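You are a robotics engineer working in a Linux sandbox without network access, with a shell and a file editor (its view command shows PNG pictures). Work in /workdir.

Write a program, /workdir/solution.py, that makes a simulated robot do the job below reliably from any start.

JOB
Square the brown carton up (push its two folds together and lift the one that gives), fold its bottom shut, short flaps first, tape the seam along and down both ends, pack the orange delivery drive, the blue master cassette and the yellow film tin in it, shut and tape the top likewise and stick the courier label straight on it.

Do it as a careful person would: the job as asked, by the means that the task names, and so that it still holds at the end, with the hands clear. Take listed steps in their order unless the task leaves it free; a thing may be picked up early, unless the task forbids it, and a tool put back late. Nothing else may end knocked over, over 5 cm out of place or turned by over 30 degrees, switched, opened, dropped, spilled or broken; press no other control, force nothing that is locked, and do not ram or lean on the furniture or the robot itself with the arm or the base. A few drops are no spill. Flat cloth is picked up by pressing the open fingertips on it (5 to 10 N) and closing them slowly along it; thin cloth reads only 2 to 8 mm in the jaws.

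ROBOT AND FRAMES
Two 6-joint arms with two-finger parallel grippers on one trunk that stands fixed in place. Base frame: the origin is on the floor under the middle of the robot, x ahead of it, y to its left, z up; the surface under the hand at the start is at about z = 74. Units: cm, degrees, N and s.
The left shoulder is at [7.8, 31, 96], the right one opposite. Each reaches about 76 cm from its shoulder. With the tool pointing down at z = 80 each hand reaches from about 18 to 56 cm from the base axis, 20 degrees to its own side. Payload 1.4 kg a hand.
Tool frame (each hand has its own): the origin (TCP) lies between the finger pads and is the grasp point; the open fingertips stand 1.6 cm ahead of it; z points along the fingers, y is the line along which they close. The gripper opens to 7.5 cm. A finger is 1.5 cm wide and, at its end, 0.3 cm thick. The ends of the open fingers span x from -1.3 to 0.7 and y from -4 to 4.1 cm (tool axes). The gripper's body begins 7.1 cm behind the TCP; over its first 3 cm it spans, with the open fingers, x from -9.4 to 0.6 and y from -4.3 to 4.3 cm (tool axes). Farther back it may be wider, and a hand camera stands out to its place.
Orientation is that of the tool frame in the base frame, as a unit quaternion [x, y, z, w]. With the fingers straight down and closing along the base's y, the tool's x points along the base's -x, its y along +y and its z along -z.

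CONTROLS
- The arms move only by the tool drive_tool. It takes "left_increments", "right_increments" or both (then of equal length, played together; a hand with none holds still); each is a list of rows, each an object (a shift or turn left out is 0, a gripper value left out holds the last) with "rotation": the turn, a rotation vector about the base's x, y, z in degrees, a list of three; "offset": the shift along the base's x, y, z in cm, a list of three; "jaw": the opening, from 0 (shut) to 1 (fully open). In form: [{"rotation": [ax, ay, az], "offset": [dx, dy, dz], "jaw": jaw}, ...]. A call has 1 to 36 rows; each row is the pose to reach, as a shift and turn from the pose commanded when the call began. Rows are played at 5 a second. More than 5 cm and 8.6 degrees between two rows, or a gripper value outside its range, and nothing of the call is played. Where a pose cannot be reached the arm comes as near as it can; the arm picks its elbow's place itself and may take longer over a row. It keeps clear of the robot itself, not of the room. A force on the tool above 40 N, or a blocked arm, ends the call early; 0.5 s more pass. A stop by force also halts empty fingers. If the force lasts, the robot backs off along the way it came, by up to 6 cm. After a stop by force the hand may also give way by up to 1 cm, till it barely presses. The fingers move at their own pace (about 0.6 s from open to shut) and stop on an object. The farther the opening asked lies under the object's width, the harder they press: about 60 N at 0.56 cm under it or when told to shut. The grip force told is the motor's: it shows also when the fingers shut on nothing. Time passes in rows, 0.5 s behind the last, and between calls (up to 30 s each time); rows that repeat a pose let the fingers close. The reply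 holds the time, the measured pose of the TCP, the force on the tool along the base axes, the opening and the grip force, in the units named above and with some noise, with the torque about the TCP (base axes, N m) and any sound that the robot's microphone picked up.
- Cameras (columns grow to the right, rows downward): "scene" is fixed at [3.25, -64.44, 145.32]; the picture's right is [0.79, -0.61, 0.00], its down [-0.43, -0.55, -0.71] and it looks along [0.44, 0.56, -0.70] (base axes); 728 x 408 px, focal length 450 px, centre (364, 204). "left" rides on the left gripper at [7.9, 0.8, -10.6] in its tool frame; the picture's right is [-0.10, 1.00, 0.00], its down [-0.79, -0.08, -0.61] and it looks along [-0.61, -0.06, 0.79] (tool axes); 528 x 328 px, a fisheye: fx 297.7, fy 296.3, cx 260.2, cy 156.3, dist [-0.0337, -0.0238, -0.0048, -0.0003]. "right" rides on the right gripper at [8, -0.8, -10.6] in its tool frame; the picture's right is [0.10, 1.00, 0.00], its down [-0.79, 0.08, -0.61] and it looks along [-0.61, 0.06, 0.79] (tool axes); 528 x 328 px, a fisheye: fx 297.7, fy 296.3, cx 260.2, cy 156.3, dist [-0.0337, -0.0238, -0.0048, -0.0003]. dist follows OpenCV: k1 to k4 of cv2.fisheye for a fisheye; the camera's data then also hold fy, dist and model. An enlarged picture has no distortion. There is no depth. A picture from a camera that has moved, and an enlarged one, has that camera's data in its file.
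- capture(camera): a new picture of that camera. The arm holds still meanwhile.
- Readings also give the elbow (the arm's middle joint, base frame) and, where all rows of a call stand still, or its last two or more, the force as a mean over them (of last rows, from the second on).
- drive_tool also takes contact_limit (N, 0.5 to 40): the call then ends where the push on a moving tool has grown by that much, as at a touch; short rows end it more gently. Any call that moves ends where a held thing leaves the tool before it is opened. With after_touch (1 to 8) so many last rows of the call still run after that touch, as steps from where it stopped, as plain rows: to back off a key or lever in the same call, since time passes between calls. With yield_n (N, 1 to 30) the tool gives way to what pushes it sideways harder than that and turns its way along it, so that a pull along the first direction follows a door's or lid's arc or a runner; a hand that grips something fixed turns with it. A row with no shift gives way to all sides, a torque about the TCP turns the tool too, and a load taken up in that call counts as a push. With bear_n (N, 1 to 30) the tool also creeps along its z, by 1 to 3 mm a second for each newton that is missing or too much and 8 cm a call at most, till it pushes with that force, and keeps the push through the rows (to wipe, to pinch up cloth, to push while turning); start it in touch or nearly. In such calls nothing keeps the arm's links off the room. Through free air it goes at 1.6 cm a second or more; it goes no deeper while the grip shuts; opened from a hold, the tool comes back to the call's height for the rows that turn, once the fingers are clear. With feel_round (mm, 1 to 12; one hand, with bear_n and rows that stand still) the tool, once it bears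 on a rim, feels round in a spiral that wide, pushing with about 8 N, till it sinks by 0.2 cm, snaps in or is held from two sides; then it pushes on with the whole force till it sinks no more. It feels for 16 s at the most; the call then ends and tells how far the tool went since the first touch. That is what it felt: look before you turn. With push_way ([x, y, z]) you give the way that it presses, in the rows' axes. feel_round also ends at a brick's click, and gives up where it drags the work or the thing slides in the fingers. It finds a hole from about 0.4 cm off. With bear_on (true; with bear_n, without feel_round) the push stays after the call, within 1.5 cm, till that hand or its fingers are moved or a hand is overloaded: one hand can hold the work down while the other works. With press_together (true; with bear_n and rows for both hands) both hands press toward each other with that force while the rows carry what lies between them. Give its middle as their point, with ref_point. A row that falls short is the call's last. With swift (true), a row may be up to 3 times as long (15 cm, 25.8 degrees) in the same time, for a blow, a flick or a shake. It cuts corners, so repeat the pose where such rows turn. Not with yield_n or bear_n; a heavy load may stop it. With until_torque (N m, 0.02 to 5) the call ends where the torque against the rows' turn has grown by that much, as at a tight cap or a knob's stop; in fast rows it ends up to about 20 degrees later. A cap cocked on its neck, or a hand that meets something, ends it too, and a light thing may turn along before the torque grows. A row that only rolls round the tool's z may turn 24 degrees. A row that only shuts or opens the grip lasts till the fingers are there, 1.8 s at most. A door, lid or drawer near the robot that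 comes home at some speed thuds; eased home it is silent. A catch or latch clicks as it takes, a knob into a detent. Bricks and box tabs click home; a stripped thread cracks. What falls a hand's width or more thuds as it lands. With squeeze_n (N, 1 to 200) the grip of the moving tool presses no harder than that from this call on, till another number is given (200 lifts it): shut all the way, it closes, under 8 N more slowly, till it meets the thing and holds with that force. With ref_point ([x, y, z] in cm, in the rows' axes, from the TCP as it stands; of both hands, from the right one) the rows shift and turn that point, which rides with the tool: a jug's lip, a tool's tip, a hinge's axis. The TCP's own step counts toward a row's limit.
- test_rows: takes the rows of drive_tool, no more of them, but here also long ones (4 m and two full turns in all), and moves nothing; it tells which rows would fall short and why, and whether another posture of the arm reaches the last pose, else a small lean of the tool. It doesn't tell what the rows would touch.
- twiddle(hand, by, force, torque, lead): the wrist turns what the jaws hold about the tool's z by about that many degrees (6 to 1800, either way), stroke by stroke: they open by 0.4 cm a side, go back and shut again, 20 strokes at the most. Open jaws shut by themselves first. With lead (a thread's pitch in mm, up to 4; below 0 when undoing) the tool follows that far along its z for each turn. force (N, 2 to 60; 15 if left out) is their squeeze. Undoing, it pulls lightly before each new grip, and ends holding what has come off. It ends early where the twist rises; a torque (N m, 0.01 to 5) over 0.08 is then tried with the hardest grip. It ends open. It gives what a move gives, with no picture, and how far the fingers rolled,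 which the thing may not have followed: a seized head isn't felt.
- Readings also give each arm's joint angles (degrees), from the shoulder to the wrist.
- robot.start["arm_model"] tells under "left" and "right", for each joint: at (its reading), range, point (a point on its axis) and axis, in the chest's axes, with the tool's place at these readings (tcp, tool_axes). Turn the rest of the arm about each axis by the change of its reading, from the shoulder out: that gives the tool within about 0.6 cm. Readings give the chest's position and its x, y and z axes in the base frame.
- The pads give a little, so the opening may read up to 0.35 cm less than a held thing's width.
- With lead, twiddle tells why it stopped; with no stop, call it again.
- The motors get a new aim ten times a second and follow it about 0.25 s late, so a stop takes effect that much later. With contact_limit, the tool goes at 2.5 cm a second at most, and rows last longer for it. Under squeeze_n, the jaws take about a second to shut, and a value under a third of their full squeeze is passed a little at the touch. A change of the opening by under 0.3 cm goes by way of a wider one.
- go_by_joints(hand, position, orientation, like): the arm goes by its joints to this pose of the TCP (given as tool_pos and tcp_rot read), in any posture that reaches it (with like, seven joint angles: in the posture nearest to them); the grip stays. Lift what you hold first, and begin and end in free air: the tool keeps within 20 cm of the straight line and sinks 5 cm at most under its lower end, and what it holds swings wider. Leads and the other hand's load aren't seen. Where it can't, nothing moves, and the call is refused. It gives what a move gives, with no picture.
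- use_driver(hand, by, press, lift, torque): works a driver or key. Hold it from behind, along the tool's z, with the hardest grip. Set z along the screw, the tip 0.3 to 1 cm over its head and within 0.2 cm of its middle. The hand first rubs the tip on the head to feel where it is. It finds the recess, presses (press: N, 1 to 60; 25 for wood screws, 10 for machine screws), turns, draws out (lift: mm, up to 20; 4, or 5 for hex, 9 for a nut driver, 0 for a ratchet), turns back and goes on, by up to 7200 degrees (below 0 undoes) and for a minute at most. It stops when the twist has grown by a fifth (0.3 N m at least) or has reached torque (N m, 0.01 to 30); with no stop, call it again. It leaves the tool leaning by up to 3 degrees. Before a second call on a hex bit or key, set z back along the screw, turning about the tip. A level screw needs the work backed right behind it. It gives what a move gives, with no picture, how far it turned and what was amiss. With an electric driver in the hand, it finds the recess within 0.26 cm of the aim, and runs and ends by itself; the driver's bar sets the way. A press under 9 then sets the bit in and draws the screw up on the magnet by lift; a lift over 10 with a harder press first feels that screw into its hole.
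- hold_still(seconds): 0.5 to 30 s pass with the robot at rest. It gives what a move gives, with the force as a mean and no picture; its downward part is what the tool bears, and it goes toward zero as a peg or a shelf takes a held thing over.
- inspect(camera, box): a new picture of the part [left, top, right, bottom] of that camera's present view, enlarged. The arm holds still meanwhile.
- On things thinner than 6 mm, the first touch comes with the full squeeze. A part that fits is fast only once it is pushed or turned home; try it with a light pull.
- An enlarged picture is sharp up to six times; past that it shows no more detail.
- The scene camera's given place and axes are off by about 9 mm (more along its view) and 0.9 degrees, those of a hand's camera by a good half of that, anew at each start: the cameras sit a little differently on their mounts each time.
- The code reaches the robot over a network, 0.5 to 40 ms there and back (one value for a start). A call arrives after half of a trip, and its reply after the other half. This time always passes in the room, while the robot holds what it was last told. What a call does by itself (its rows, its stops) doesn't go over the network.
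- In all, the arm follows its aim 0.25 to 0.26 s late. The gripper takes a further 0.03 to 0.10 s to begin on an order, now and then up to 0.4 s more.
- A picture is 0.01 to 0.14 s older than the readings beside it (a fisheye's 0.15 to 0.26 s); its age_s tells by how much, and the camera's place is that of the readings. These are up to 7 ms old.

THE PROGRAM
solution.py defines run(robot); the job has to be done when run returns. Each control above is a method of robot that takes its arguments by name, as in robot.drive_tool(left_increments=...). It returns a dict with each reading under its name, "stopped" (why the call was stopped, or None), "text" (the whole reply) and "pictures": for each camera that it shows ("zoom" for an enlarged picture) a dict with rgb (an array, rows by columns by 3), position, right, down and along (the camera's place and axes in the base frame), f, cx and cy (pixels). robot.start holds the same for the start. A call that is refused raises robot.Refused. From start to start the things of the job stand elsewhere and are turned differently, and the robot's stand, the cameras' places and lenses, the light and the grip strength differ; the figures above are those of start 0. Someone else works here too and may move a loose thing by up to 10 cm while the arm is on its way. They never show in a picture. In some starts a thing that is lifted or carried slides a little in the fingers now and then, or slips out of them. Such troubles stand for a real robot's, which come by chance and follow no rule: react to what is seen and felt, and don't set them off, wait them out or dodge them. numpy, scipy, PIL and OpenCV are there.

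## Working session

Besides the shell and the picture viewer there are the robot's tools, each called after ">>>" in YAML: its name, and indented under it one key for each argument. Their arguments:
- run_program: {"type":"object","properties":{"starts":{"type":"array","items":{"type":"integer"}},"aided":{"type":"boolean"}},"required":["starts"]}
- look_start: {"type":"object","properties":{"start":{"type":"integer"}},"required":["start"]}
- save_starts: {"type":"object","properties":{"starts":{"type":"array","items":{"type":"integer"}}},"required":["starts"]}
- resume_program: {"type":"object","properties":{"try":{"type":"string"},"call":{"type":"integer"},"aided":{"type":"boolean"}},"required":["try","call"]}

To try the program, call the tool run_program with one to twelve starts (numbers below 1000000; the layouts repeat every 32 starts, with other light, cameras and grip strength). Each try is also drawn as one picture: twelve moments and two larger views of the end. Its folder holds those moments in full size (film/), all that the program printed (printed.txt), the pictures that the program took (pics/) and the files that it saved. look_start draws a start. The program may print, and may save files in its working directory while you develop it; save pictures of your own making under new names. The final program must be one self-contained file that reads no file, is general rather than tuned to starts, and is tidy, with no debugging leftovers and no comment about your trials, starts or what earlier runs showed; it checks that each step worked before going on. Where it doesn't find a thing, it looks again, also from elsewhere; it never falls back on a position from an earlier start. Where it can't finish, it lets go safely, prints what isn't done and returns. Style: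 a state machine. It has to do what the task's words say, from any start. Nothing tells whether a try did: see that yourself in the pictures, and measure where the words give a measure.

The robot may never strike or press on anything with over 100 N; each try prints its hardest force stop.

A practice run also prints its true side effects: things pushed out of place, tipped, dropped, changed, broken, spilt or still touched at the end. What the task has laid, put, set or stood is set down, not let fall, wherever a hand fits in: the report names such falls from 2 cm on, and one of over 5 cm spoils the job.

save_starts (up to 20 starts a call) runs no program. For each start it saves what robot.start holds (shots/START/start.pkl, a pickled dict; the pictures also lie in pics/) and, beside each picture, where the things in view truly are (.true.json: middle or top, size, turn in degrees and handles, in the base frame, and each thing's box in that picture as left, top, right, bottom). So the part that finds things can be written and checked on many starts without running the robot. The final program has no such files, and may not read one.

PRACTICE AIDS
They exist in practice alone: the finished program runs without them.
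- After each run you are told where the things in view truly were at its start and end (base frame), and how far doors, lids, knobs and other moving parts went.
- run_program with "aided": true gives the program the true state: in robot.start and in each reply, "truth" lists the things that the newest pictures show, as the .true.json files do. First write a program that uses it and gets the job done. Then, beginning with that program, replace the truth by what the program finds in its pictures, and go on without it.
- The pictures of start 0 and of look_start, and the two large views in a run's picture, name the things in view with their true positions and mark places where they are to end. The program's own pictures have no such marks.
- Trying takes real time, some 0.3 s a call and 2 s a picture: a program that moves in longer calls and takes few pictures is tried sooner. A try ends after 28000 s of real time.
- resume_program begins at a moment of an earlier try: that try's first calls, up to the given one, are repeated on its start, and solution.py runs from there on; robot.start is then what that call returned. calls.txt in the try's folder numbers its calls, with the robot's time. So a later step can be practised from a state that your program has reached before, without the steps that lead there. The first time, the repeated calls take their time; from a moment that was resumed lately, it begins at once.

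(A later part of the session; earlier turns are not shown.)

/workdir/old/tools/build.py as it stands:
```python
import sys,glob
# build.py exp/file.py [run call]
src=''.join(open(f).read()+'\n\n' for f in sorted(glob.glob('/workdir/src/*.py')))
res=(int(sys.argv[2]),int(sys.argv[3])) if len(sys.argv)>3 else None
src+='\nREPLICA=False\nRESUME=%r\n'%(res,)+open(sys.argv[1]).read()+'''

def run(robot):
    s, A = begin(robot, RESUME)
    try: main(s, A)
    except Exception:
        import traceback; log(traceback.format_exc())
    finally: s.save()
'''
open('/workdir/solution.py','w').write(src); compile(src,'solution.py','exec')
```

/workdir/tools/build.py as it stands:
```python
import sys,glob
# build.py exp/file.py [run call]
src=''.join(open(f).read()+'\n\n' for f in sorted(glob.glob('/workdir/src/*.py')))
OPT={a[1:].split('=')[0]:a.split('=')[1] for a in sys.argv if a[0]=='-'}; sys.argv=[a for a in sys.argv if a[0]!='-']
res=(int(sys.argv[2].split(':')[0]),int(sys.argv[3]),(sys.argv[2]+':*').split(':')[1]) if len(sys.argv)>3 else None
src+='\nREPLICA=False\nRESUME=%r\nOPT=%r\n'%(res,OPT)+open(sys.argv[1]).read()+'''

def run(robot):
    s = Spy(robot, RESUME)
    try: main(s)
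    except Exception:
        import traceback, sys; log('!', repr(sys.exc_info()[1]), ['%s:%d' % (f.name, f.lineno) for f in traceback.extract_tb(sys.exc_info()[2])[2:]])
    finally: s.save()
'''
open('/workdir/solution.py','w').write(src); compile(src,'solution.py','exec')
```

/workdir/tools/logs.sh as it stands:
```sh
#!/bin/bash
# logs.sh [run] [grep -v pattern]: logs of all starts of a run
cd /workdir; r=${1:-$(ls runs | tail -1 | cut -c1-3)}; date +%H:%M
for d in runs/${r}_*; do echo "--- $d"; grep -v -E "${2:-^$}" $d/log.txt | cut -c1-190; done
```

```bash
cd /workdir && cat src/d_camera.py src/e_eyes.py
```

```text
# ---------------------------------------------------------------- pictures

def ramp(values, low, high):
    """0 at `low`, rising evenly to 1 at `high`."""
    return np.clip((values - low) / (high - low), 0.0, 1.0)


# Hue is the direction of (log R/G, log G/B) in degrees and strength is its length: (hue from, hue to, least strength).
COLOURS = {"card": (33, 69, 0.27), "red": (-10, 27, 0.45), "orange": (30, 66, 0.55), "yellow": (73, 100, 0.4),
           "blue": (-160, -95, 0.17)}


class View:
    """A picture with its camera. `doubt` is how far the camera may be off, in cm and degrees."""

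    def __init__(self, rgb, pose, focal, centre, doubt, dist=None, seen=None, grey=None):
        self.rgb, self.pose, self.focal, self.centre, self.doubt, self.dist = rgb, pose, focal, centre, doubt, dist
        self.seen = np.ones(rgb.shape[:2], np.uint8) if seen is None else seen
        self.smooth = cv2.GaussianBlur(rgb.astype(np.float32), (0, 0), 0.9)
        self.camera = self.angles = None  # which camera took it, and the joints of its arm as read
        logs = np.log(self.smooth + 4)
        if grey is None:
            pale = logs[(np.abs(np.diff(logs)).max(-1) < 0.25) & (self.smooth.min(-1) > 70)]
            grey = np.median(pale[np.argsort(pale[:, 0] - pale[:, 2])[:len(pale) * 2 // 3]], 0) if len(pale) > 99 else np.full(3, 5.0)
        self.grey = grey  # the table's colour
        red, green = np.moveaxis(-np.diff(logs - grey), -1, 0).astype(np.float32)
        self.hue, self.strength = np.degrees(np.arctan2(green, red)), np.hypot(red, green)
        self.light = np.exp((logs - grey).max(-1)).astype(np.float32)

    @classmethod
    def of(cls, picture, doubt):
        axes = np.array([picture["right"], picture["down"], picture["along"]], float).T
        return cls(np.ascontiguousarray(picture["rgb"]),
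                   Pose(picture["position"], Rotation.from_matrix(axes).as_matrix()),
                   vec(picture["f"], picture.get("fy", picture["f"])), vec(picture["cx"], picture["cy"]) - 0.5, doubt,
                   np.array(picture["dist"], float) if picture.get("model") == "fisheye" else None)

    def _bent(self, angle):
        return angle * np.polyval([*self.dist[::-1], 1.0], angle ** 2)

    def project(self, points, pose=None):
        """Pixels of base-frame points."""
        local = (pose or self.pose).inv() @ points
        if self.dist is None:
            return local[..., :2] / np.maximum(local[..., 2:], 1.0) * self.focal + self.centre
        radius = np.maximum(np.linalg.norm(local[..., :2], axis=-1, keepdims=True), 1e-9)
        angle = np.minimum(np.arctan2(radius, local[..., 2:]), 1.35)
        return local[..., :2] / radius * self._bent(angle) * self.focal + self.centre

    def rays(self, pixels):
        flat = (np.asarray(pixels, float) - self.centre) / self.focal
        if self.dist is not None:
            radius = np.maximum(np.linalg.norm(flat, axis=-1, keepdims=True), 1e-9)
            angles = np.linspace(0, 1.35, 300)
            flat = flat / radius * np.tan(np.interp(radius, self._bent(angles), angles))
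        return np.concatenate([flat, np.ones_like(flat[..., :1])], -1) @ self.pose.R.T

    def hide(self, centres, radii):
        """Mark what lies behind these balls as not seen."""
        rows, columns = self.seen.shape
        rays = self.rays(np.stack(np.meshgrid(np.arange(1.5, columns, 4), np.arange(1.5, rows, 4)), -1))
        centres = centres - self.pose.p
        along = rays @ centres.T / np.linalg.norm(rays, axis=-1, keepdims=True)
        free = (along < np.sqrt(np.maximum((centres ** 2).sum(1) - radii ** 2, 0))).all(-1)
        self.seen &= cv2.resize(free.astype(np.uint8), (columns, rows), interpolation=cv2.INTER_NEAREST)

    def sample(self, points, image=None):
        """An image's values at a grid of base-frame points; 0 outside it."""
        pixels = self.project(points).astype(np.float32)
        return cv2.remap(self.rgb if image is None else image, pixels, None, cv2.INTER_LINEAR)

    def facing(self, point, radius, half=200):
        """The picture as a straight lens aimed at `point` would show it, `radius` cm to all sides."""
        along = unit(point - self.pose.p)
        right = unit(np.cross(self.pose.R[:, 1], along))
        axes = np.array([right, np.cross(along, right), along]).T
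        steps = np.arange(-half, half + 1) * radius / half
        grid = point + np.stack(np.meshgrid(steps, steps), -1) @ axes[:, :2].T
        focal = np.linalg.norm(point - self.pose.p) * half / radius
        seen = cv2.erode(self.sample(grid, self.seen), np.ones((5, 5), np.uint8))
        return View(self.sample(grid), Pose(self.pose.p, axes), vec(focal, focal), vec(half, half), self.doubt,
                    seen=seen, grey=self.grey)

    def colour(self, name):
        """For each pixel, from -1 (not that colour) to 1 (that colour); 0 where it is hidden."""
        if name == "dark":
            share = np.minimum(ramp(self.light, 0.85, 0.65), ramp(self.strength, 0.5, 0.3))
        elif name == "pale":
            share = np.minimum(ramp(self.light, 0.7, 0.9), ramp(self.strength, 0.4, 0.25))
        else:
            low, high, least = COLOURS[name]
            red, green = ramp(self.smooth[..., 0], 230, 252), ramp(self.smooth[..., 1], 225, 250)
            high, least = high + 20 * red + 15 * green, least + (0.2 - least) * green  # clipped, a colour is yellower and paler
            share = np.min([ramp(self.hue, low - 4, low + 4), ramp(self.hue, high + 4, high - 4),
                            ramp(self.strength, 0.7 * least, 1.3 * least)], 0)
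        return (2 * share - 1) * self.seen


class Sighting:
    """One view's part in a fit: the camera's correction, and where the thing's outlines show in the picture."""

    SPACING, WINDOW = 5.0, 4

    def __init__(self, view, patches):
        self.view, self.patches = view, [(view.colour(name), chosen) for name, chosen in patches.items()]
        self.shift, self.spread = np.zeros(6), np.repeat(view.doubt, 3)
        self.ends = self.shares = self.normals = self.targets = self.weights = None

    def camera(self, shift):
        return Pose(self.view.pose.p + shift[:3], from_rotvec(shift[3:]) @ self.view.pose.R)

    def silhouette(self, parts, chosen, shift):
        """The mask that the chosen parts cover, all corners' pixels, and the outlines as pairs of corner numbers."""
        mask, edges = np.zeros(self.view.seen.shape, np.uint8), []
        corners = self.view.project(np.vstack(parts), self.camera(shift)).astype(np.float32)
        firsts = np.cumsum([0] + [len(part) for part in parts])
        for k in chosen:
            hull = firsts[k] + cv2.convexHull(corners[firsts[k]:firsts[k + 1]], returnPoints=False).ravel()
            cv2.fillConvexPoly(mask, np.round(corners[hull] * 16).astype(np.int32), 1, shift=4)
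            edges += zip(hull, [*hull[1:], hull[0]])
        return mask, corners, np.array(edges)

    def cover(self, parts, shift):
        """How much of their own colour the patches cover, less what they cover of other colours."""
        total, free = 0.0, True
        for colour, chosen in reversed(self.patches):
            mask = self.silhouette(parts, chosen, shift)[0] > 0
            total, free = total + colour[mask & free].sum(), free & ~mask
        return total

    def trace(self, parts, reach):
        found = [self.trace_patch(parts, reach, *patch) for patch in self.patches]
        self.ends, self.shares, self.normals, self.targets, self.weights = map(np.concatenate, zip(*found))

    def trace_patch(self, parts, reach, colour, chosen):
        """Look across the expected outline, `reach` pixels each way, for where the colour ends."""
        mask, corners, edges = self.silhouette(parts, chosen, self.shift)
        along = corners[edges[:, 1]] - corners[edges[:, 0]]
        lengths = np.linalg.norm(along, axis=1) + 1e-6
        places = np.interp(np.arange(0, lengths.sum() * 0.999, self.SPACING), np.r_[0, lengths.cumsum()], np.arange(len(edges) + 1))
        edge, share = places.astype(int), places[:, None] % 1
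        pixels = corners[edges[edge, 0]] + share * along[edge]
        normals = along[edge, ::-1] * (1, -1) / lengths[edge, None]
        steps = np.arange(-reach - self.WINDOW - 1, reach + self.WINDOW + 2)
        grid = (pixels[:, None] + steps[:, None] * normals[:, None]).astype(np.float32)
        covered, seen, colour, rgb = (cv2.remap(image, grid, None, cv2.INTER_LINEAR)
                                      for image in (mask, self.view.seen, colour, self.view.smooth))
        kernel = -np.sign(np.arange(-self.WINDOW, self.WINDOW + 1.0))[None] / (2 * self.WINDOW)
        seen = cv2.erode(seen, np.ones(kernel.shape, np.uint8))
        fall = np.maximum(cv2.filter2D(colour, -1, kernel), 0) * seen * (np.abs(steps) <= reach)
        slope = np.linalg.norm(np.gradient(rgb, axis=1), axis=-1)
        score = fall * slope * np.exp(-0.5 * (steps / reach) ** 2)
        peak = slope ** 3 * (np.abs(steps - steps[score.argmax(1), None]) <= 2) + 1e-9
        targets = (pixels * normals).sum(1) + peak @ steps / peak.sum(1)
        weights = ramp(fall[np.arange(len(fall)), score.argmax(1)], 0.15, 0.5)
        outer = (covered[:, (steps >= 2) & (steps <= 5)].max(1) == 0) & (seen[:, len(steps) // 2] > 0)
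        return [found[outer] for found in (edges[edge], share, normals, targets, weights)]

    def misses(self, corners, shift):
        points = corners[self.ends[:, 0]] * (1 - self.shares) + corners[self.ends[:, 1]] * self.shares
        return (self.view.project(points, self.camera(shift)) * self.normals).sum(1) - self.targets


def climb(score, values, steps, scales=(4, 2, 1)):
    """Values near the given ones with the highest score, found by ever smaller steps."""
    best = score(values)
    for scale in scales:
        for _ in range(6):
            before = best
            for step in np.vstack([steps, -steps]) * scale:
                if (tried := score(values + step)) > best:
                    values, best = values + step, tried
            if best == before:
                break
    return values


def refine(sightings, shape, guess, ties, reaches=(14, 10, 7, 5, 4, 3), levers=None):
    """Fit a shape's values and the cameras' corrections to the outlines; returns them with the share that agrees.

    `ties` weigh how far the values stray from the guess; `levers` tell what correction they call for in each camera.
    """
    values, size = np.array(guess, float), len(guess)
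    for reach in reaches:
        for sighting in sightings:
            sighting.trace(shape(values), reach)
        for _ in range(2):
            corners = [np.vstack(shape(values + step)) for step in 0.01 * np.eye(size + 1, size)]
            rows, rests = [ties @ np.eye(size, size + 6 * len(sightings))], [ties @ (values - guess)]
            for k, sighting in enumerate(sightings):
                misses = sighting.misses(corners[-1], sighting.shift)
                lever = levers[k] if levers else np.zeros((6, size))
                J = np.zeros((rows[0].shape[1], len(misses) + 6))
                J[:size] = np.hstack([[(sighting.misses(moved, sighting.shift) - misses) / 0.01 for moved in corners[:-1]], -lever.T])
                J[size + 6 * k:][:6] = np.hstack([[(sighting.misses(corners[-1], sighting.shift + step) - misses) / 0.01
                                                   for step in 0.01 * np.eye(6)], np.eye(6)])
                trust = np.r_[np.sqrt(sighting.weights) / (1 + (3 * misses / reach) ** 2) / (1.5 + 0.3 * reach), 1 / sighting.spread]
                rows.append((J * trust).T)
                rests.append(np.r_[misses, sighting.shift - lever @ values] * trust)
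            J = np.vstack(rows)
            step = np.linalg.solve(J.T @ J, -J.T @ np.concatenate(rests))
            values += step[:size]
            for sighting, change in zip(sightings, step[size:].reshape(-1, 6)):
                sighting.shift = sighting.shift + change
    corners = np.vstack(shape(values))
    agrees = np.concatenate([(np.abs(s.misses(corners, s.shift)) < 2.0) * s.weights for s in sightings])
    return values, agrees.sum() / max(len(agrees), 30)
# ---------------------------------------------------------------- finding things

def finger_parts(opening):
    """The fingers as the hand's camera sees them, in the tool frame."""
    sections = ((1.6, 0.3, 0.17, -0.7), (0.9, 0.5, 0.28, -1.4), (-2, 0.6, 0.8, -3.2), (-5, 0.65, 2.05, -5.1), (-6.3, 0.65, 2.25, -6.1))
    rings = np.array([[(front, thick, z), (back, 0, z), (front, 0.4 * thick, z)] for z, front, thick, back in sections]) + opening / 2 * Y
    return [np.vstack(some) * (1, side, 1) for side in (1, -1) for some in (rings[:3], rings[2:])]


class Eyes:
    """Takes pictures and finds the things in them."""

    # How far off things may be: an arm's joints, its seat's shift and tilt, and its camera's turn; the scene camera's pose.
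    FIXES = {**dict.fromkeys(HANDS, (0.5, 0.8, 0.5, 3, 2, 3, 1.2, 0.6, 0.6, 0.4, 1.2, 0.4, 0.4, 0.4)),
             "scene": (0.7, 0.7, 0.7, 0.5, 0.5, 0.5)}
    CELL = 0.5
    MAP = np.stack(np.meshgrid(np.arange(16, 100, CELL), np.arange(-80, 65, CELL), TABLE, indexing="ij"), -1)[:, :, 0]

    def __init__(self, arms, pilot):
        self.arms, self.pilot = arms, pilot
        self.mount = {}  # each camera's pose, a hand's in its tool frame
        self.fixes = {camera: np.zeros(len(spread)) for camera, spread in self.FIXES.items()}
        self.front = None  # x of the table's front edge
        self.worktop = self.bare = None  # on the map: where the job's things may lie, and the distance to other things

    # ---- pictures

    def view(self, camera, picture):
        """A picture just taken, with the camera where the calibration puts it and the robot's own parts marked."""
        arms, view = self.arms, View.of(picture, (0.2, 0.2) if camera == "scene" else (0.15, 0.35))
        view.camera = camera
        if camera in HANDS:
            fingers = finger_parts(max(arms.width(camera), 0))
            view.pose = self.mount.get(camera) or arms.read_pose(camera).inv() @ view.pose
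            view.seen[int(view.project(vec(0.6, 0, -5.8))[1]):] = 0
            sighting = Sighting(view, {"dark": range(4)})
            if camera not in self.mount:
                sighting.spread = np.repeat((0.35, 0.2), 3)
                refine([sighting], lambda _: fingers, vec(0), np.eye(1), (25, 18, 14, 10, 7, 5, 4, 3))
            view.seen &= 1 - cv2.dilate(sighting.silhouette(fingers, range(4), sighting.shift)[0], np.ones((11, 11), np.uint8))
            view.pose, view.angles = sighting.camera(sighting.shift), arms.joints(camera) - arms.model[camera].bias
        self.mount.setdefault(camera, view.pose)
        self.place(view)
        for hand in set(HANDS) - {camera}:
            centres, radii = self.pilot.balls(hand, arms.joints(hand), arms.width(hand))
            links = np.vstack([np.linspace(end, centres[-1], 9) for end in (arms.model[hand].points[0], centres[-4])])
            view.hide(np.vstack([centres, links]), np.r_[radii + 1.8, [5.0] * len(links)])
        return view

    def place(self, view):
        """Set a view's pose by the calibration; returns how it shifts and turns with each of its camera's fixes."""
        fixes, mount = self.fixes[view.camera], self.mount[view.camera]
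        if view.camera not in HANDS:
            view.pose = Pose(mount.p + fixes[:3], from_rotvec(fixes[3:]) @ mount.R)
            return np.eye(6)
        model = self.arms.model[view.camera]
        model.bias = fixes[:6].copy()
        model.seat = placing(model.points[0], model.points[0] + fixes[6:9], from_rotvec([*fixes[9:11], 0]))
        tool, points, axes = model.chain(view.angles + model.bias)
        view.pose = tool @ Pose(R=from_rotvec(fixes[11:])) @ mount
        points, axes = np.vstack([points, points[[0, 0]], [tool.p] * 3]), np.vstack([axes, X, Y, tool.R.T])
        return np.insert(np.hstack([np.radians(np.cross(axes, view.pose.p - points)), axes]), 6, np.eye(3, 6), 0).T

    def look(self, cameras):
        self.arms.rest()
        return [self.view(camera, self.arms.robot.capture(camera=camera)["pictures"][camera]) for camera in cameras]

    def lookout(self, targets, radius, aside=0, lean=10):
        """Take the hands to where their cameras see the targets past the open fingers, and take their pictures."""
        pilot, step, distance = self.pilot, {}, 22 + 0.9 * radius

        def plan(hand, yaw, pitch, share):
            sight = vec(8.0, 0, -10.6) + share * distance * turn(Y, -np.clip(20 + radius, 25, 34)) @ Z
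            axes = turn(Z, pilot.outward(hand, targets[hand]) - SIDE[hand] * yaw) @ turn(Y, -pitch) @ DOWN
            return [{**step, hand: placing(sight, targets[hand], axes)}]

        for hand in targets:
            (step,) = pilot.steps(plan, pilot.solids(), None, OPENING, hand=[hand], share=(1.0, 0.85, 1.2, 1.45),
                                  yaw=sorted(range(-60, 61, 15), key=lambda yaw: abs(yaw - aside)),
                                  pitch=sorted(range(-20, 41, 10), key=lambda pitch: abs(pitch - lean)))
        pilot.go(step, dict.fromkeys(targets, OPENING))
        return self.look(targets)

    def mosaic(self, views, colour, height):
        """On the map, from -1 to 1, how well the views agree on a colour at a height over the table."""
        grid, votes, weights = self.MAP + height * Z, 0.0, 0.0
        for view in views:
            sharpness = (view.focal[0] / np.linalg.norm(grid - view.pose.p, axis=-1) / view.doubt[0]) ** 2
            votes = votes + sharpness * view.sample(grid, view.colour(colour))
            weights = weights + sharpness * view.sample(grid, view.seen.astype(np.float32))
        return votes / (weights + 3.0)

    # ---- finding one thing

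    def search(self, thing, views, allowed, rest):
        """The values, with x and y where the map allows, at which a thing's patches match the views best from above."""
        parts = thing.parts([0, 0, 0, *rest])
        count = int((np.linalg.norm(np.vstack(parts)[:, :2], axis=1).max() + 3) / self.CELL)
        steps = np.arange(-count, count + 1) * self.CELL
        grid = slab(steps, steps, [0]).reshape(len(steps), len(steps), 3)
        layers, taken = [], np.False_
        for colour, chosen in reversed(thing.patches.items()):
            columns = Solids([np.vstack([parts[k] * (1, 1, 0) + z * Z for z in (-99, 99)]) for k in chosen])
            distance = columns.distance(grid)
            inside, ring = distance < 0, (distance > 1) & (distance < 3) & (colour != "pale")
            template = (inside & ~taken) / (inside & ~taken).sum() - 0.5 * ring / max(ring.sum(), 1)
            layers.append((self.mosaic(views, colour, parts[chosen[0]][:, 2].max() - TABLE), template))
            taken = inside | taken
        best = (-math.inf, None)
        for yaw in thing.YAWS:
            spin = cv2.getRotationMatrix2D((count, count), yaw, 1)
            scores = sum(cv2.filter2D(votes, -1, cv2.warpAffine(template, spin, template.shape), borderType=cv2.BORDER_CONSTANT)
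                         for votes, template in layers) + 9 * allowed
            if scores.max() > best[0]:
                best = (scores.max(), vec(*self.MAP.reshape(-1, 3)[scores.argmax(), :2], yaw, *rest))
        return best[1]

    @staticmethod
    def sightings(thing, views, values, spare=3.0, detail=10):
        middle, radius = thing.bounds(values)
        cuts = [view.facing(middle, radius + spare, int(detail * min(radius + spare, 20))) for view in views]
        return [Sighting(cut, thing.patches) for cut in cuts if cut.seen.mean() > 0.25]

    def fit(self, thing, views, guess):
        """The share of a thing's outline that agrees with the views near a guess, and its values there."""
        size, rough = len(guess), self.sightings(thing, views, guess, 6.0, 3)
        guess = climb(lambda tried: sum(sighting.cover(parts, sighting.shift) for parts in [thing.parts(tried)] for sighting in rough),
                      np.array(guess, float), np.diag((0.4, 0.4, 2.5, 2.5)[:size]))
        sightings = self.sightings(thing, views, guess)
        return refine(sightings, thing.parts, guess, np.diag(1 / vec(3, 3, 15, 10)[:size]), (10, 7, 5, 4, 3))[::-1] if sightings else (0.0, guess)

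    def measure(self, thing, views, allowed=None):
        """Bring a thing's values up to date from the views, searching near it or where allowed; tells if they show it."""
        fits = [self.fit(thing, views, thing.values)]
        if fits[0][0] < 0.75:
            if allowed is None:
                allowed = np.linalg.norm(self.MAP - thing.frame.p, axis=-1) < 14
            fits += [self.fit(thing, views, self.search(thing, views, allowed, rest)) for rest in thing.variants()]
        share, values = max(fits, key=lambda fit: fit[0])
        if share > 0.4:
            thing.values = values
        return share > 0.4

    def locate(self, thing, hands=HANDS):
        """Look at a thing, from other sides and over the whole table if need be; returns the views that show it."""
        for aside, lean, wider in ((0, 10, 0), (35, 0, 8), (-35, 20, 8), (0, 0, 4), (20, 25, 0)):
            if wider == 4:
                thing.values = self.search(thing, self.look_round(), self.worktop, thing.values[3:])
            middle, radius = thing.bounds()
            views = self.lookout(dict.fromkeys(hands, middle), radius + wider, aside, lean)
            if len(hands) > 1 or wider:
                views += self.look(["scene"])
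            if self.measure(thing, views) and np.linalg.norm(thing.bounds()[0] - middle) < 4 + wider:
                return views
        raise Trouble(f"the {thing.name} was not found")

    # ---- the first look round

    def look_round(self):
        return (self.lookout({"left": vec(54, 30, TABLE), "right": vec(52, -42, TABLE)}, 24, lean=5) + self.look(["scene"]) +
                self.lookout({"left": vec(60, 12, TABLE), "right": vec(56, -8, TABLE)}, 28, lean=10))

    def calibrate(self, carton, views):
        """Find the flat carton and the errors of the arms and cameras together; returns the share of outline that agrees."""
        for first in (True, False):
            parts, (middle, _) = carton.parts(), carton.bounds()
            sightings, levers, ties = [], [], [np.diag(1 / np.concatenate([(9, 9, 30), *self.FIXES.values()]))]
            for view in views:
                lever = np.hstack([np.zeros((6, 3))] + [self.place(view) if camera == view.camera else np.zeros((6, len(fixes)))
                                                        for camera, fixes in self.fixes.items()])
                if view.camera in HANDS:  # the fingertips lie near where they are read
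                    to_tool = view.pose.R @ self.mount[view.camera].inv().p
                    ties.append((lever[:3] + np.cross(np.radians(lever[3:]), to_tool, axis=0)) / 1.2)
                whole = Sighting(view, carton.patches)
                shift = climb(lambda tried: whole.cover(parts, tried), np.zeros(6), np.eye(6)[3:]) if first else np.zeros(6)
                sighting = Sighting(view.facing(view.pose @ (whole.camera(shift).inv() @ middle), 24, 220), carton.patches)
                sighting.shift, sighting.spread = shift, sighting.spread * (1.0 if first else 0.4)
                sightings.append(sighting)
                levers.append(lever)
            values, share = refine(sightings, lambda tried: carton.parts([*tried[:3], carton.FLAT]),
                                   np.r_[carton.values[:3], -np.concatenate(list(self.fixes.values()))], np.vstack(ties),
                                   (25, 18, 14, 10, 7, 5) if first else (10, 7, 5, 4, 3), levers)
            carton.values[:3] = values[:3]
            for fixes, change in zip(self.fixes.values(), np.split(values[3:], (14, 28))):
                fixes += change
        return share

    def survey(self, carton, others):
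        """Find the carton and calibrate on it; then map the table and find the other things roughly."""
        arms = self.arms
        views = [] if self.mount else [self.view(camera, picture) for camera, picture in arms.robot.start["pictures"].items()]
        views += self.look_round()
        carton.values = self.search(carton, views, self.MAP[..., 0] < 66, [carton.FLAT])
        close = []
        for aside, lean in ((0, 5), (45, -10), (40, 30), (-40, 30), (-45, -5)):
            close += self.lookout(dict.fromkeys(HANDS, carton.bounds()[0]), 16, aside, lean)
        if self.calibrate(carton, close + [view for view in views if view.camera == "scene"]) < 0.55:
            self.fixes = {camera: 0 * fixes for camera, fixes in self.fixes.items()}
            raise Trouble("the flat carton was not found")
        views += close
        for view in views:
            self.place(view)
        arms.aim = {hand: arms.pose(hand) for hand in HANDS}
        pale, (x, y, _) = self.mosaic(views, "pale", 0), np.moveaxis(self.MAP, -1, 0)
        self.front = x[np.argmax((pale > 0.2).mean(1) > 0.25), 0]
        self.worktop = (x > self.front) & (x < self.front + 48) & (y < 40)
        for thing in others:
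            thing.values = self.search(thing, views, self.worktop, [])
        known = (self.pilot.solids().distance(self.MAP + 0.5 * Z) < 5) & self.worktop
        bare = cv2.medianBlur(((pale > -0.3) & (x > self.front) | known).astype(np.uint8), 9)
        self.bare = cv2.distanceTransform(bare, cv2.DIST_L2, 5) * self.CELL

    def bare_table(self, points):
        """How far points are from the table's edges and from what lies on it besides the job's things."""
        cells = np.clip(np.round((points - self.MAP[0, 0])[..., :2] / self.CELL).astype(int), 0, np.subtract(self.bare.shape, 1))
        return self.bare[cells[..., 0], cells[..., 1]]
```

```bash
cd /workdir && python3 tools/build.py exp/a2.py -r=0 -v=stand_up,short_flaps,long_flaps,lay_gun_down,turn_over,stick_label
```

```text
(no output)
```

>>> run_program:
  starts: [5,2,11]
  aided: true

```text
start 5: the program ran to its end; ended at 280 s after 214 calls; force stops 0; side effects: cc gun is still touched; picture: runs/058_start5/film.png
truly, at the start (base frame, cm): orange delivery drive middle [38.9, 9.4, 75.0], turned 58.0 degrees; brown carton inside top [47.9, -6.2, 80.8], turned -93.0 degrees; blue master cassette middle [40.5, 21.5, 74.8], turned -37.0 degrees; yellow film tin middle [53.3, 9.1, 75.0], turned 163.0 degrees; courier label middle [62.1, 20.7, 81.5], turned -57.0 degrees; brown carton front bottom flap middle [44.0, -6.0, 74.2], turned to 0.0 degrees (shut 90.0, open 0.0); brown carton left bottom flap middle [44.6, -2.5, 74.8], turned to 0.0 degrees (shut 90.0, open 0.0); brown carton back bottom flap middle [43.3, -19.0, 75.0], turned to 0.0 degrees (shut 90.0, open 0.0); brown carton right bottom flap middle [43.5, -22.5, 74.4], turned to -0.0 degrees (shut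 90.0, open 0.0); brown carton left wall middle [52.3, -2.9, 74.8], turned to 2.0 degrees (shut 90.0, open 0.0); brown carton back wall middle [51.4, -19.4, 75.0], turned to 178.0 degrees (shut 90.0, open 0.0); brown carton left top flap middle [60.1, -3.3, 74.8], turned to 0.0 degrees (shut 90.0, open 0.0); brown carton front top flap middle [60.3, -6.9, 74.2], turned to 0.0 degrees (shut 90.0, open 0.0); brown carton back top flap middle [59.6, -19.8, 75.0], turned to 0.0 degrees (shut 90.0, open 0.0); brown carton right top flap middle [59.0, -23.3, 74.4], turned to -0.0 degrees (shut 90.0, open 0.0); red tape gun middle [48.1, -37.0, 76.9], turned 1.0 degrees
truly, at the end (base frame, cm): brown carton middle [38.3, -8.3, 85.4], turned -33.0 degrees; orange delivery drive middle [38.6, 34.1, 75.0], turned 64.0 degrees; brown carton inside top [41.9, -2.7, 89.6], turned -33.0 degrees; yellow film tin middle [49.2, 34.3, 75.0], turned 132.0 degrees; courier label middle [62.1, 20.7, 81.5], turned -57.0 degrees; brown carton left bottom flap middle [36.2, 0.7, 89.3], turned to 99.9 degrees (shut 90.0, open 0.0); brown carton back bottom flap middle [44.3, -0.2, 90.2], turned to 90.7 degrees (shut 90.0, open 0.0); red tape gun middle [49.4, -5.8, 106.4], turned -14.0 degrees; brown carton front bottom flap middle [40.1, -5.5, 90.3], turned to 88.2 degrees (shut 90.0, open 0.0); brown carton left wall middle [33.6, 2.6, 85.4], turned to 87.0 degrees (shut 90.0, open 0.0); brown carton back wall middle [46.0, 2.6, 85.4], turned to 93.0 degrees (shut 90.0, open 0.0); brown carton right bottom flap middle [48.1, -6.5, 89.2], turned to 100.0 degrees (shut 90.0, open 0.0); brown carton left top flap middle [33.6, 2.6, 77.7], turned to 1.2 degrees (shut 90.0, open 0.0); brown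 carton right wall middle [50.8, -8.3, 85.4], turned to 87.0 degrees (shut 90.0, open 0.0); brown carton back top flap middle [46.0, 2.5, 77.3], turned to 1.1 degrees (shut 90.0, open 0.0); brown carton front top flap middle [38.3, -8.3, 77.3], turned to 0.4 degrees (shut 90.0, open 0.0)
truly, parts that move: brown carton front bottom flap turns from 90 (shut) to 0 (open) degrees: 0 at the start, -1.4 to 90.7 on the way, 88.2 at the end; brown carton left bottom flap turns from 90 (shut) to 0 (open) degrees: 0 at the start, 0 to 158.1 on the way, 99.9 at the end; brown carton back bottom flap turns from 90 (shut) to 0 (open) degrees: 0 at the start, -1.5 to 90.8 on the way, 90.7 at the end; brown carton right bottom flap turns from 90 (shut) to 0 (open) degrees: -0 at the start, -0 to 157.7 on the way, 100 at the end; brown carton left wall turns from 90 (shut) to 0 (open) degrees: 2 at the start, 2 to 105.8 on the way, 87 at the end; brown carton back wall turns from 90 (shut) to 0 (open) degrees: 178 at the start, 74.2 to 178 on the way, 93 at the end; brown carton left top flap turns from 90 (shut) to 0 (open) degrees: 0 at the start, 0 to 1.3 on the way, 1.2 at the end; brown carton front top flap turns from 90 (shut) to 0 (open) degrees: 0 at the start, -1 to 1.4 on the way, 0.4 at the end

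start 2: the program ran to its end; ended at 303 s after 231 calls; force stops 0; side effects: cc gun is still touched; cc carton left bottom is still touched; cc carton back bottom is still touched; picture: runs/058_start2/film.png
truly, at the start (base frame, cm): brown carton middle [39.4, -21.0, 74.2], turned -83.0 degrees; orange delivery drive middle [31.7, -2.7, 75.0], turned -84.0 degrees; brown carton inside top [35.2, -21.5, 80.8], turned -83.0 degrees; blue master cassette middle [40.3, -2.5, 74.8], turned -101.0 degrees; yellow film tin middle [49.2, -4.3, 75.0], turned 149.0 degrees; courier label middle [57.5, 8.2, 81.5], turned -79.0 degrees; brown carton left bottom flap middle [31.3, -18.4, 74.8], turned to 0.0 degrees (shut 90.0, open 0.0); brown carton front bottom flap middle [31.3, -22.0, 74.2], turned to 0.0 degrees (shut 90.0, open 0.0); brown carton left wall middle [39.0, -17.5, 74.8], turned to 2.0 degrees (shut 90.0, open 0.0); brown carton back bottom flap middle [32.8, -34.9, 75.0], turned to 0.0 degrees (shut 90.0, open 0.0); brown carton left top flap middle [46.7, -16.6, 74.8], turned to 0.0 degrees (shut 90.0, open 0.0); brown carton back wall middle [40.9, -33.9, 75.0], turned to 178.0 degrees (shut 90.0, open 0.0); brown carton front top flap middle [47.5, -20.1, 74.2], turned to 0.0 degrees (shut 90.0, open 0.0); yellow t-shirt middle [47.8, 46.3, 77.2], its own corners (two of the hem, then the upper outer ends) [[45.4, 43.6, 74.1], [46.4, 49.4, 74.1], [44.9, 55.4, 74.1], [52.4, 41.6, 74.1]], the middle of its top edge [49.0, 48.0, 79.8], 20% lying open; brown carton back top flap middle [49.0, -33.0, 75.0], turned to 0.0 degrees (shut 90.0, open 0.0); carton leaflet middle [71.7, -25.0, 87.3], turned -88.0 degrees
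truly, at the end (base frame, cm): brown carton middle [33.7, -3.0, 85.4], turned -16.0 degrees; brown carton inside top [35.5, 3.4, 89.6], turned -16.0 degrees; blue master cassette middle [44.4, 34.0, 74.8], turned -66.0 degrees; yellow film tin middle [48.6, 23.5, 75.0], turned 105.0 degrees; courier label middle [57.5, 8.2, 81.5], turned -79.0 degrees; brown carton left bottom flap middle [30.2, 2.0, 93.1], turned to -6.9 degrees (shut 90.0, open 0.0); brown carton front bottom flap middle [33.6, -3.1, 93.5], turned to -1.5 degrees (shut 90.0, open 0.0); brown carton left wall middle [30.4, 1.7, 85.4], turned to 29.6 degrees (shut 90.0, open 0.0); red tape gun middle [46.9, -9.7, 99.7], turned -102.0 degrees; brown carton back bottom flap middle [46.3, 0.4, 93.6], turned to 1.6 degrees (shut 90.0, open 0.0); brown carton back wall middle [46.4, 0.5, 85.4], turned to 150.4 degrees (shut 90.0, open 0.0); brown carton right bottom flap middle [49.7, -4.1, 93.2], turned to 0.2 degrees (shut 90.0, open 0.0); brown carton left top flap middle [30.3, 1.8, 77.7], turned to -1.4 degrees (shut 90.0, open 0.0); brown carton front top flap middle [33.7, -2.8, 77.3], turned to 1.5 degrees (shut 90.0, open 0.0); brown carton right wall middle [49.7, -4.1, 85.4], turned to 29.6 degrees (shut 90.0, open 0.0); brown carton back top flap middle [46.4, 0.6, 77.3], turned to -0.4 degrees (shut 90.0, open 0.0)
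truly, parts that move: brown carton left bottom flap turns from 90 (shut) to 0 (open) degrees: 0 at the start, -19.2 to 6.8 on the way, -6.9 at the end; brown carton front bottom flap turns from 90 (shut) to 0 (open) degrees: 0 at the start, -6.7 to 5.4 on the way, -1.5 at the end; brown carton left wall turns from 90 (shut) to 0 (open) degrees: 2 at the start, 2 to 103.9 on the way, 29.6 at the end; brown carton back bottom flap turns from 90 (shut) to 0 (open) degrees: 0 at the start, -3.7 to 3.1 on the way, 1.6 at the end; brown carton left top flap turns from 90 (shut) to 0 (open) degrees: 0 at the start, -1.6 to 1.4 on the way, -1.4 at the end; brown carton back wall turns from 90 (shut) to 0 (open) degrees: 178 at the start, 76.1 to 178 on the way, 150.4 at the end; brown carton front top flap turns from 90 (shut) to 0 (open) degrees: 0 at the start, -0.5 to 4.1 on the way, 1.5 at the end; brown carton back top flap turns from 90 (shut) to 0 (open) degrees: 0 at the start, -2.2 to 2.2 on the way, -0.4 at the end

start 11: the program ran to its end; ended at 302 s after 222 calls; force stops 0; side effects: cc gun is still touched; picture: runs/058_start11/film.png
truly, at the start (base frame, cm): brown carton middle [41.5, -15.3, 74.2], turned -105.0 degrees; orange delivery drive middle [35.2, 14.0, 75.0], turned -151.0 degrees; brown carton inside top [37.5, -14.3, 80.8], turned -105.0 degrees; blue master cassette middle [47.7, 6.1, 74.8], turned -114.0 degrees; yellow film tin middle [41.0, 24.3, 75.0], turned -63.0 degrees; courier label middle [62.8, 13.0, 81.5], turned -50.0 degrees; brown carton back bottom flap middle [30.4, -25.8, 75.0], turned to 0.0 degrees (shut 90.0, open 0.0); brown carton front bottom flap middle [33.7, -13.3, 74.2], turned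 to 0.0 degrees (shut 90.0, open 0.0); brown carton back wall middle [38.3, -27.9, 75.0], turned to 178.0 degrees (shut 90.0, open 0.0); brown carton left bottom flap middle [34.9, -10.0, 74.8], turned to 0.0 degrees (shut 90.0, open 0.0); brown carton left wall middle [42.4, -11.9, 74.8], turned to 2.0 degrees (shut 90.0, open 0.0); brown carton right bottom flap middle [29.9, -29.3, 74.4], turned to -0.0 degrees (shut 90.0, open 0.0); brown carton right wall middle [37.4, -31.3, 74.4], turned to 2.0 degrees (shut 90.0, open 0.0); brown carton back top flap middle [46.1, -29.9, 75.0], turned to 0.0 degrees (shut 90.0, open 0.0); brown carton front top flap middle [49.4, -17.4, 74.2], turned to 0.0 degrees (shut 90.0, open 0.0); brown carton left top flap middle [49.9, -13.9, 74.8], turned to 0.0 degrees (shut 90.0, open 0.0)
truly, at the end (base frame, cm): brown carton middle [38.7, -7.8, 85.4], turned -32.0 degrees; orange delivery drive middle [35.9, 45.3, 75.0], turned -131.0 degrees; brown carton inside top [42.2, -2.2, 89.6], turned -32.0 degrees; blue master cassette middle [50.5, 33.4, 74.8], turned -79.0 degrees; yellow film tin middle [41.5, 37.9, 75.0], turned -52.0 degrees; courier label middle [62.8, 13.0, 81.5], turned -50.0 degrees; brown carton back bottom flap middle [44.6, 0.3, 90.2], turned to 90.5 degrees (shut 90.0, open 0.0); brown carton right bottom flap middle [48.4, -5.9, 89.6], turned to 93.9 degrees (shut 90.0, open 0.0); brown carton front bottom flap middle [40.4, -5.0, 90.2], turned to 90.4 degrees (shut 90.0, open 0.0); red tape gun middle [29.4, 6.5, 104.5], turned -36.0 degrees; brown carton back wall middle [46.4, 3.1, 85.4], turned to 93.0 degrees (shut 90.0, open 0.0); brown carton right wall middle [51.1, -7.8, 85.4], turned to 87.0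 degrees (shut 90.0, open 0.0); brown carton left bottom flap middle [36.6, 1.2, 89.6], turned to 93.8 degrees (shut 90.0, open 0.0); brown carton left wall middle [33.9, 3.1, 85.4], turned to 87.0 degrees (shut 90.0, open 0.0); brown carton back top flap middle [46.4, 3.1, 77.3], turned to 0.0 degrees (shut 90.0, open 0.0); brown carton right top flap middle [51.1, -7.8, 77.7], turned to -0.0 degrees (shut 90.0, open 0.0)
truly, parts that move: brown carton back bottom flap turns from 90 (shut) to 0 (open) degrees: 0 at the start, -2.1 to 90.7 on the way, 90.5 at the end; brown carton front bottom flap turns from 90 (shut) to 0 (open) degrees: 0 at the start, -1.5 to 90.6 on the way, 90.4 at the end; brown carton back wall turns from 90 (shut) to 0 (open) degrees: 178 at the start, 73 to 178 on the way, 93 at the end; brown carton left bottom flap turns from 90 (shut) to 0 (open) degrees: 0 at the start, 0 to 157.6 on the way, 93.8 at the end; brown carton left wall turns from 90 (shut) to 0 (open) degrees: 2 at the start, 2 to 107 on the way, 87 at the end; brown carton right bottom flap turns from 90 (shut) to 0 (open) degrees: -0 at the start, -0 to 158.1 on the way, 93.9 at the end; brown carton right wall turns from 90 (shut) to 0 (open) degrees: 2 at the start, 2 to 107 on the way, 87 at the end; brown carton back top flap turns from 90 (shut) to 0 (open) degrees: 0 at the start, -1.1 to 1.9 on the way, 0 at the end
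```

```bash
cd /workdir && tools/logs.sh 058 'heard: rip'
```

```text
07:39
--- runs/058_start11
#54 t65 == survey R[-17.0,18.1,-0.1] F-0,0,0 w7.5|  box 39.9,-21.6,74.6 y-14 r0 p90 th2
#54 t65 == plan R[-17.0,18.1,-0.1] F-0,0,0 w7.5|  box 39.9,-21.6,74.6 y-14 r0 p90 th2
  front 28 flat 42,-1 tape 42,-3 -33 pack 38,3 50
#85 t105 == clear  box 39.9,-21.6,74.6 y-14 r0 p90 th2
#102 t125 == lay_out  box 42.8,-8.3,74.6 y0 r0 p90 th2
#124 t154 == square_up L[9.6,16.9,-11.9] F0,2,0 w7.5| R[-12.7,14.2,-15.7] F0,-0,-0 w7.5|  box 42.2,-4.6,79.3 y-1 r-0 p90 th49 bot 0/0/1/0
#137 t182 == stand_up L[13.2,11.1,8.6] F-0,-0,-1 w7.5| R[-9.8,14.3,8.3] F-1,0,1 w7.4|  box 40.8,-3.0,85.4 y5 r-0 p-180 th84 bot 32/44/0/-1 top 0/0/1/0
#150 t201 == short_flaps L[12.8,12.2,7.9] F1,0,1 w7.5| R[-10.1,14.8,8.0] F-1,0,1 w7.5|  box 40.9,-3.1,85.4 y3 r-0 p180 th87 bot 107/107/-1/-1
#172 t235 == long_flaps L[-6.0,-0.0,-0.3] F-0,0,-20 w3.6| R[-0.6,-10.0,5.7] F-1,-4,3 w0.0|  box 42.5,-2.4,85.4 y58 r0 p-180 th87 bot 96/95/90/90 top 0/0/2/0
  ROOM -5.1 take_gun.plan {'yaw': 8.0, 'nearer': 0}
#195 t264 == take_gun L[-6.0,-0.0,-0.3] F-0,0,-20 w3.6| true 38.9,-19.1,-4.8 a92|  box 42.5,-2.4,85.4 y58 r0 p-180 th87 bot 96/94/90/90 top 0/0/2/0
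  #221 left hand out of reach, approached as far as the arm can: row 10 (row 10: the arm would meet the other arm; short by 2.4 cm and 1.0 degrees)
!! #221 tape: a pose was out of reach
#221 t302    L[4.8,2.5,2.0] F-0,0,0 w0.0| R[-8.6,-0.5,1.2] F0.4,0.3,-4.8 w2.2| true -8.2,-0.2,1.3 a50|  box 42.5,-2.4,85.4 y58 r-0 p180 th87 bot 93/93/90/90 top 0/0/2?/0
!! #222 Not done: tape and the steps after it.
#222 t302    L[4.8,2.5,2.0] F-0,0,0 w0.0| R[-8.6,-0.5,1.2] F0.4,0.3,-4.8 w2.2| true -8.2,-0.2,1.3 a50|  box 42.5,-2.4,85.4 y58 r-0 p180 th87 bot 93/93/90/90 top 0/0/2?/0
cpu 29
--- runs/058_start2
#52 t53 == survey  box 40.1,-27.5,74.6 y7 r0 p90 th2
#52 t53 == plan  box 40.1,-27.5,74.6 y7 r0 p90 th2
  front 24 flat 42,-9 tape 42,-3 -33 pack 38,7 50
#94 t109 == clear R[-7.8,20.6,-7.3] F-0,-1,1 w7.5|  box 40.2,-27.5,74.6 y7 r0 p90 th2
#111 t129 == lay_out  box 42.7,-15.8,74.6 y1 r0 p90 th2
#131 t158 == square_up L[10.7,17.6,-10.3] F0,-0,0 w7.4| R[-13.0,17.6,-11.7] F0,-1,-0 w7.5|  box 41.9,-12.1,79.1 y-1 r-0 p90 th47 top 0/0/1?/0
#151 t193 == stand_up  box 48.4,-1.5,85.4 y-7 r-0 p-180 th45 bot -1/1/1/-1 top 1/0/0/0
#164 t212 == short_flaps L[16.6,9.1,8.0] F-0,-0,0 w7.5| R[-1.2,19.4,8.0] F-0,0,1 w7.5|  box 50.2,-0.9,85.4 y29 r-0 p-180 th38 bot -6/1/0/-1 top 1/0/0/0
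#186 t246 == long_flaps L[-6.4,3.1,-2.1] F0,-0,-18 w3.6| R[0.3,-9.0,5.6] F-0,-1,1 w0.0|  box 40.0,-2.6,85.5 y63 r-1 p-179 th35 bot -13/0/1/1 top -1/0/4/-1
  ROOM -1.6 take_gun.plan {'yaw': 3.0, 'nearer': 0}
#209 t277 == take_gun L[-6.6,3.2,-2.1] F0,-0,-18 w3.6| true 41.1,-38.1,-5.1 a90|  box 39.8,-2.7,85.5 y62 r-1 p-179 th37 bot -13/0/1/1 top -1/-1?/4/-2
  #230 stopped: stopped in row 5 (left hand): the held thing left the tool; the commanded pose is now the measured one
!! #230 tape: stopped in row 5 (left hand): the held thing left the tool; the commanded pose is now the measured one
#230 t303    L[-5.0,2.6,-1.4] F-0,-0,-0 w3.6| R[4.3,-8.7,-4.5] F-0.8,1.6,3.2 w2.2| true 4.5,-8.2,-4.9 a1|  box 40.0,-1.2,85.4 y74 r0 p180 th30 bot -6/0/-1/1 top -1/-1?/1/0
!! #231 Not done: tape and the steps after it.
#231 t303    L[-5.0,2.6,-1.4] F-0,-0,-0 w3.6| R[4.3,-8.7,-4.5] F-0.8,1.6,3.2 w2.2| true 4.5,-8.2,-4.9 a1|  box 40.0,-1.2,85.4 y74 r0 p180 th30 bot -6/0/-1/1 top -1/-1?/1/0
cpu 29
--- runs/058_start5
  #42 see gun  0.69 err 0.3,-0.8,-1.1
#54 t57 == survey  box 51.8,-12.9,74.6 y-3 r0 p90 th2
#54 t57 == plan  box 51.8,-12.9,74.6 y-3 r0 p90 th2
  front 28 flat 42,-1 tape 42,-3 -33 pack 38,7 50
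#85 t97 == clear  box 51.8,-12.9,74.6 y-3 r0 p90 th2
#102 t117 == lay_out  box 43.1,-7.4,74.6 y1 r0 p90 th2
#126 t148 == square_up L[9.9,17.2,-11.6] F0,0,0 w7.5| R[-12.7,14.2,-15.6] F0,-1,0 w7.5|  box 42.5,-3.7,79.3 y-0 r0 p90 th50 bot 0/0/1/0 top 1/0/0/0
#139 t175 == stand_up L[13.4,10.7,8.4] F0,0,1 w7.5| R[-9.5,14.4,8.5] F-0,-0,-0 w7.5|  box 40.7,-3.0,85.4 y6 r0 p180 th84 bot 36/37/0/0 top 1/0/1/0
#152 t193 == short_flaps L[13.1,11.6,8.1] F0,-0,0 w7.5| R[-9.6,14.5,8.1] F-0,-0,0 w7.5|  box 40.7,-3.2,85.4 y5 r-0 p-180 th87 bot 105/105/-1/-1 top 1/0/0/0
#174 t228 == long_flaps L[-5.6,0.1,-0.3] F-0,0,-21 w3.6| R[0.3,-10.1,5.8] F-0,-1,1 w0.0|  box 42.2,-2.9,85.4 y58 r0 p180 th87 bot 100/101/90/90 top 1/0/0/1
  #178 see gun  0.78 err 0.3,-0.9,-1.2
  ROOM -8.8 take_gun.plan {'yaw': -0.0, 'nearer': 0}
  #193 see gun  0.81 err -0.3,-0.9,-1.3
#197 t256 == take_gun L[-5.6,0.1,-0.3] F-0,0,-21 w3.6| true 35.1,-14.8,-4.7 a92|  box 42.2,-2.9,85.4 y58 r0 p180 th87 bot 100/100/90/90 top 1/0/0/1
  #213 left hand out of reach, approached as far as the arm can: row 9 (row 9: the arm would meet the other arm; short by 1.8 cm and 0.0 degrees)
!! #213 tape: a pose was out of reach
#213 t280    L[-4.8,1.4,3.9] F0,-0,0 w3.6| R[4.8,0.3,1.4] F-0.8,-0.3,-6.2 w2.2| true 5.2,2.2,1.3 a10|  box 42.2,-2.9,85.4 y58 r0 p180 th87 bot 99/100/88/90 top 1/0/0/1
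!! #214 Not done: tape and the steps after it.
#214 t280    L[-4.8,1.4,3.9] F0,-0,0 w3.6| R[4.8,0.3,1.4] F-0.8,-0.3,-6.2 w2.2| true 5.2,2.2,1.3 a10|  box 42.2,-2.9,85.4 y58 r0 p180 th87 bot 99/100/88/90 top 1/0/0/1
cpu 25
```

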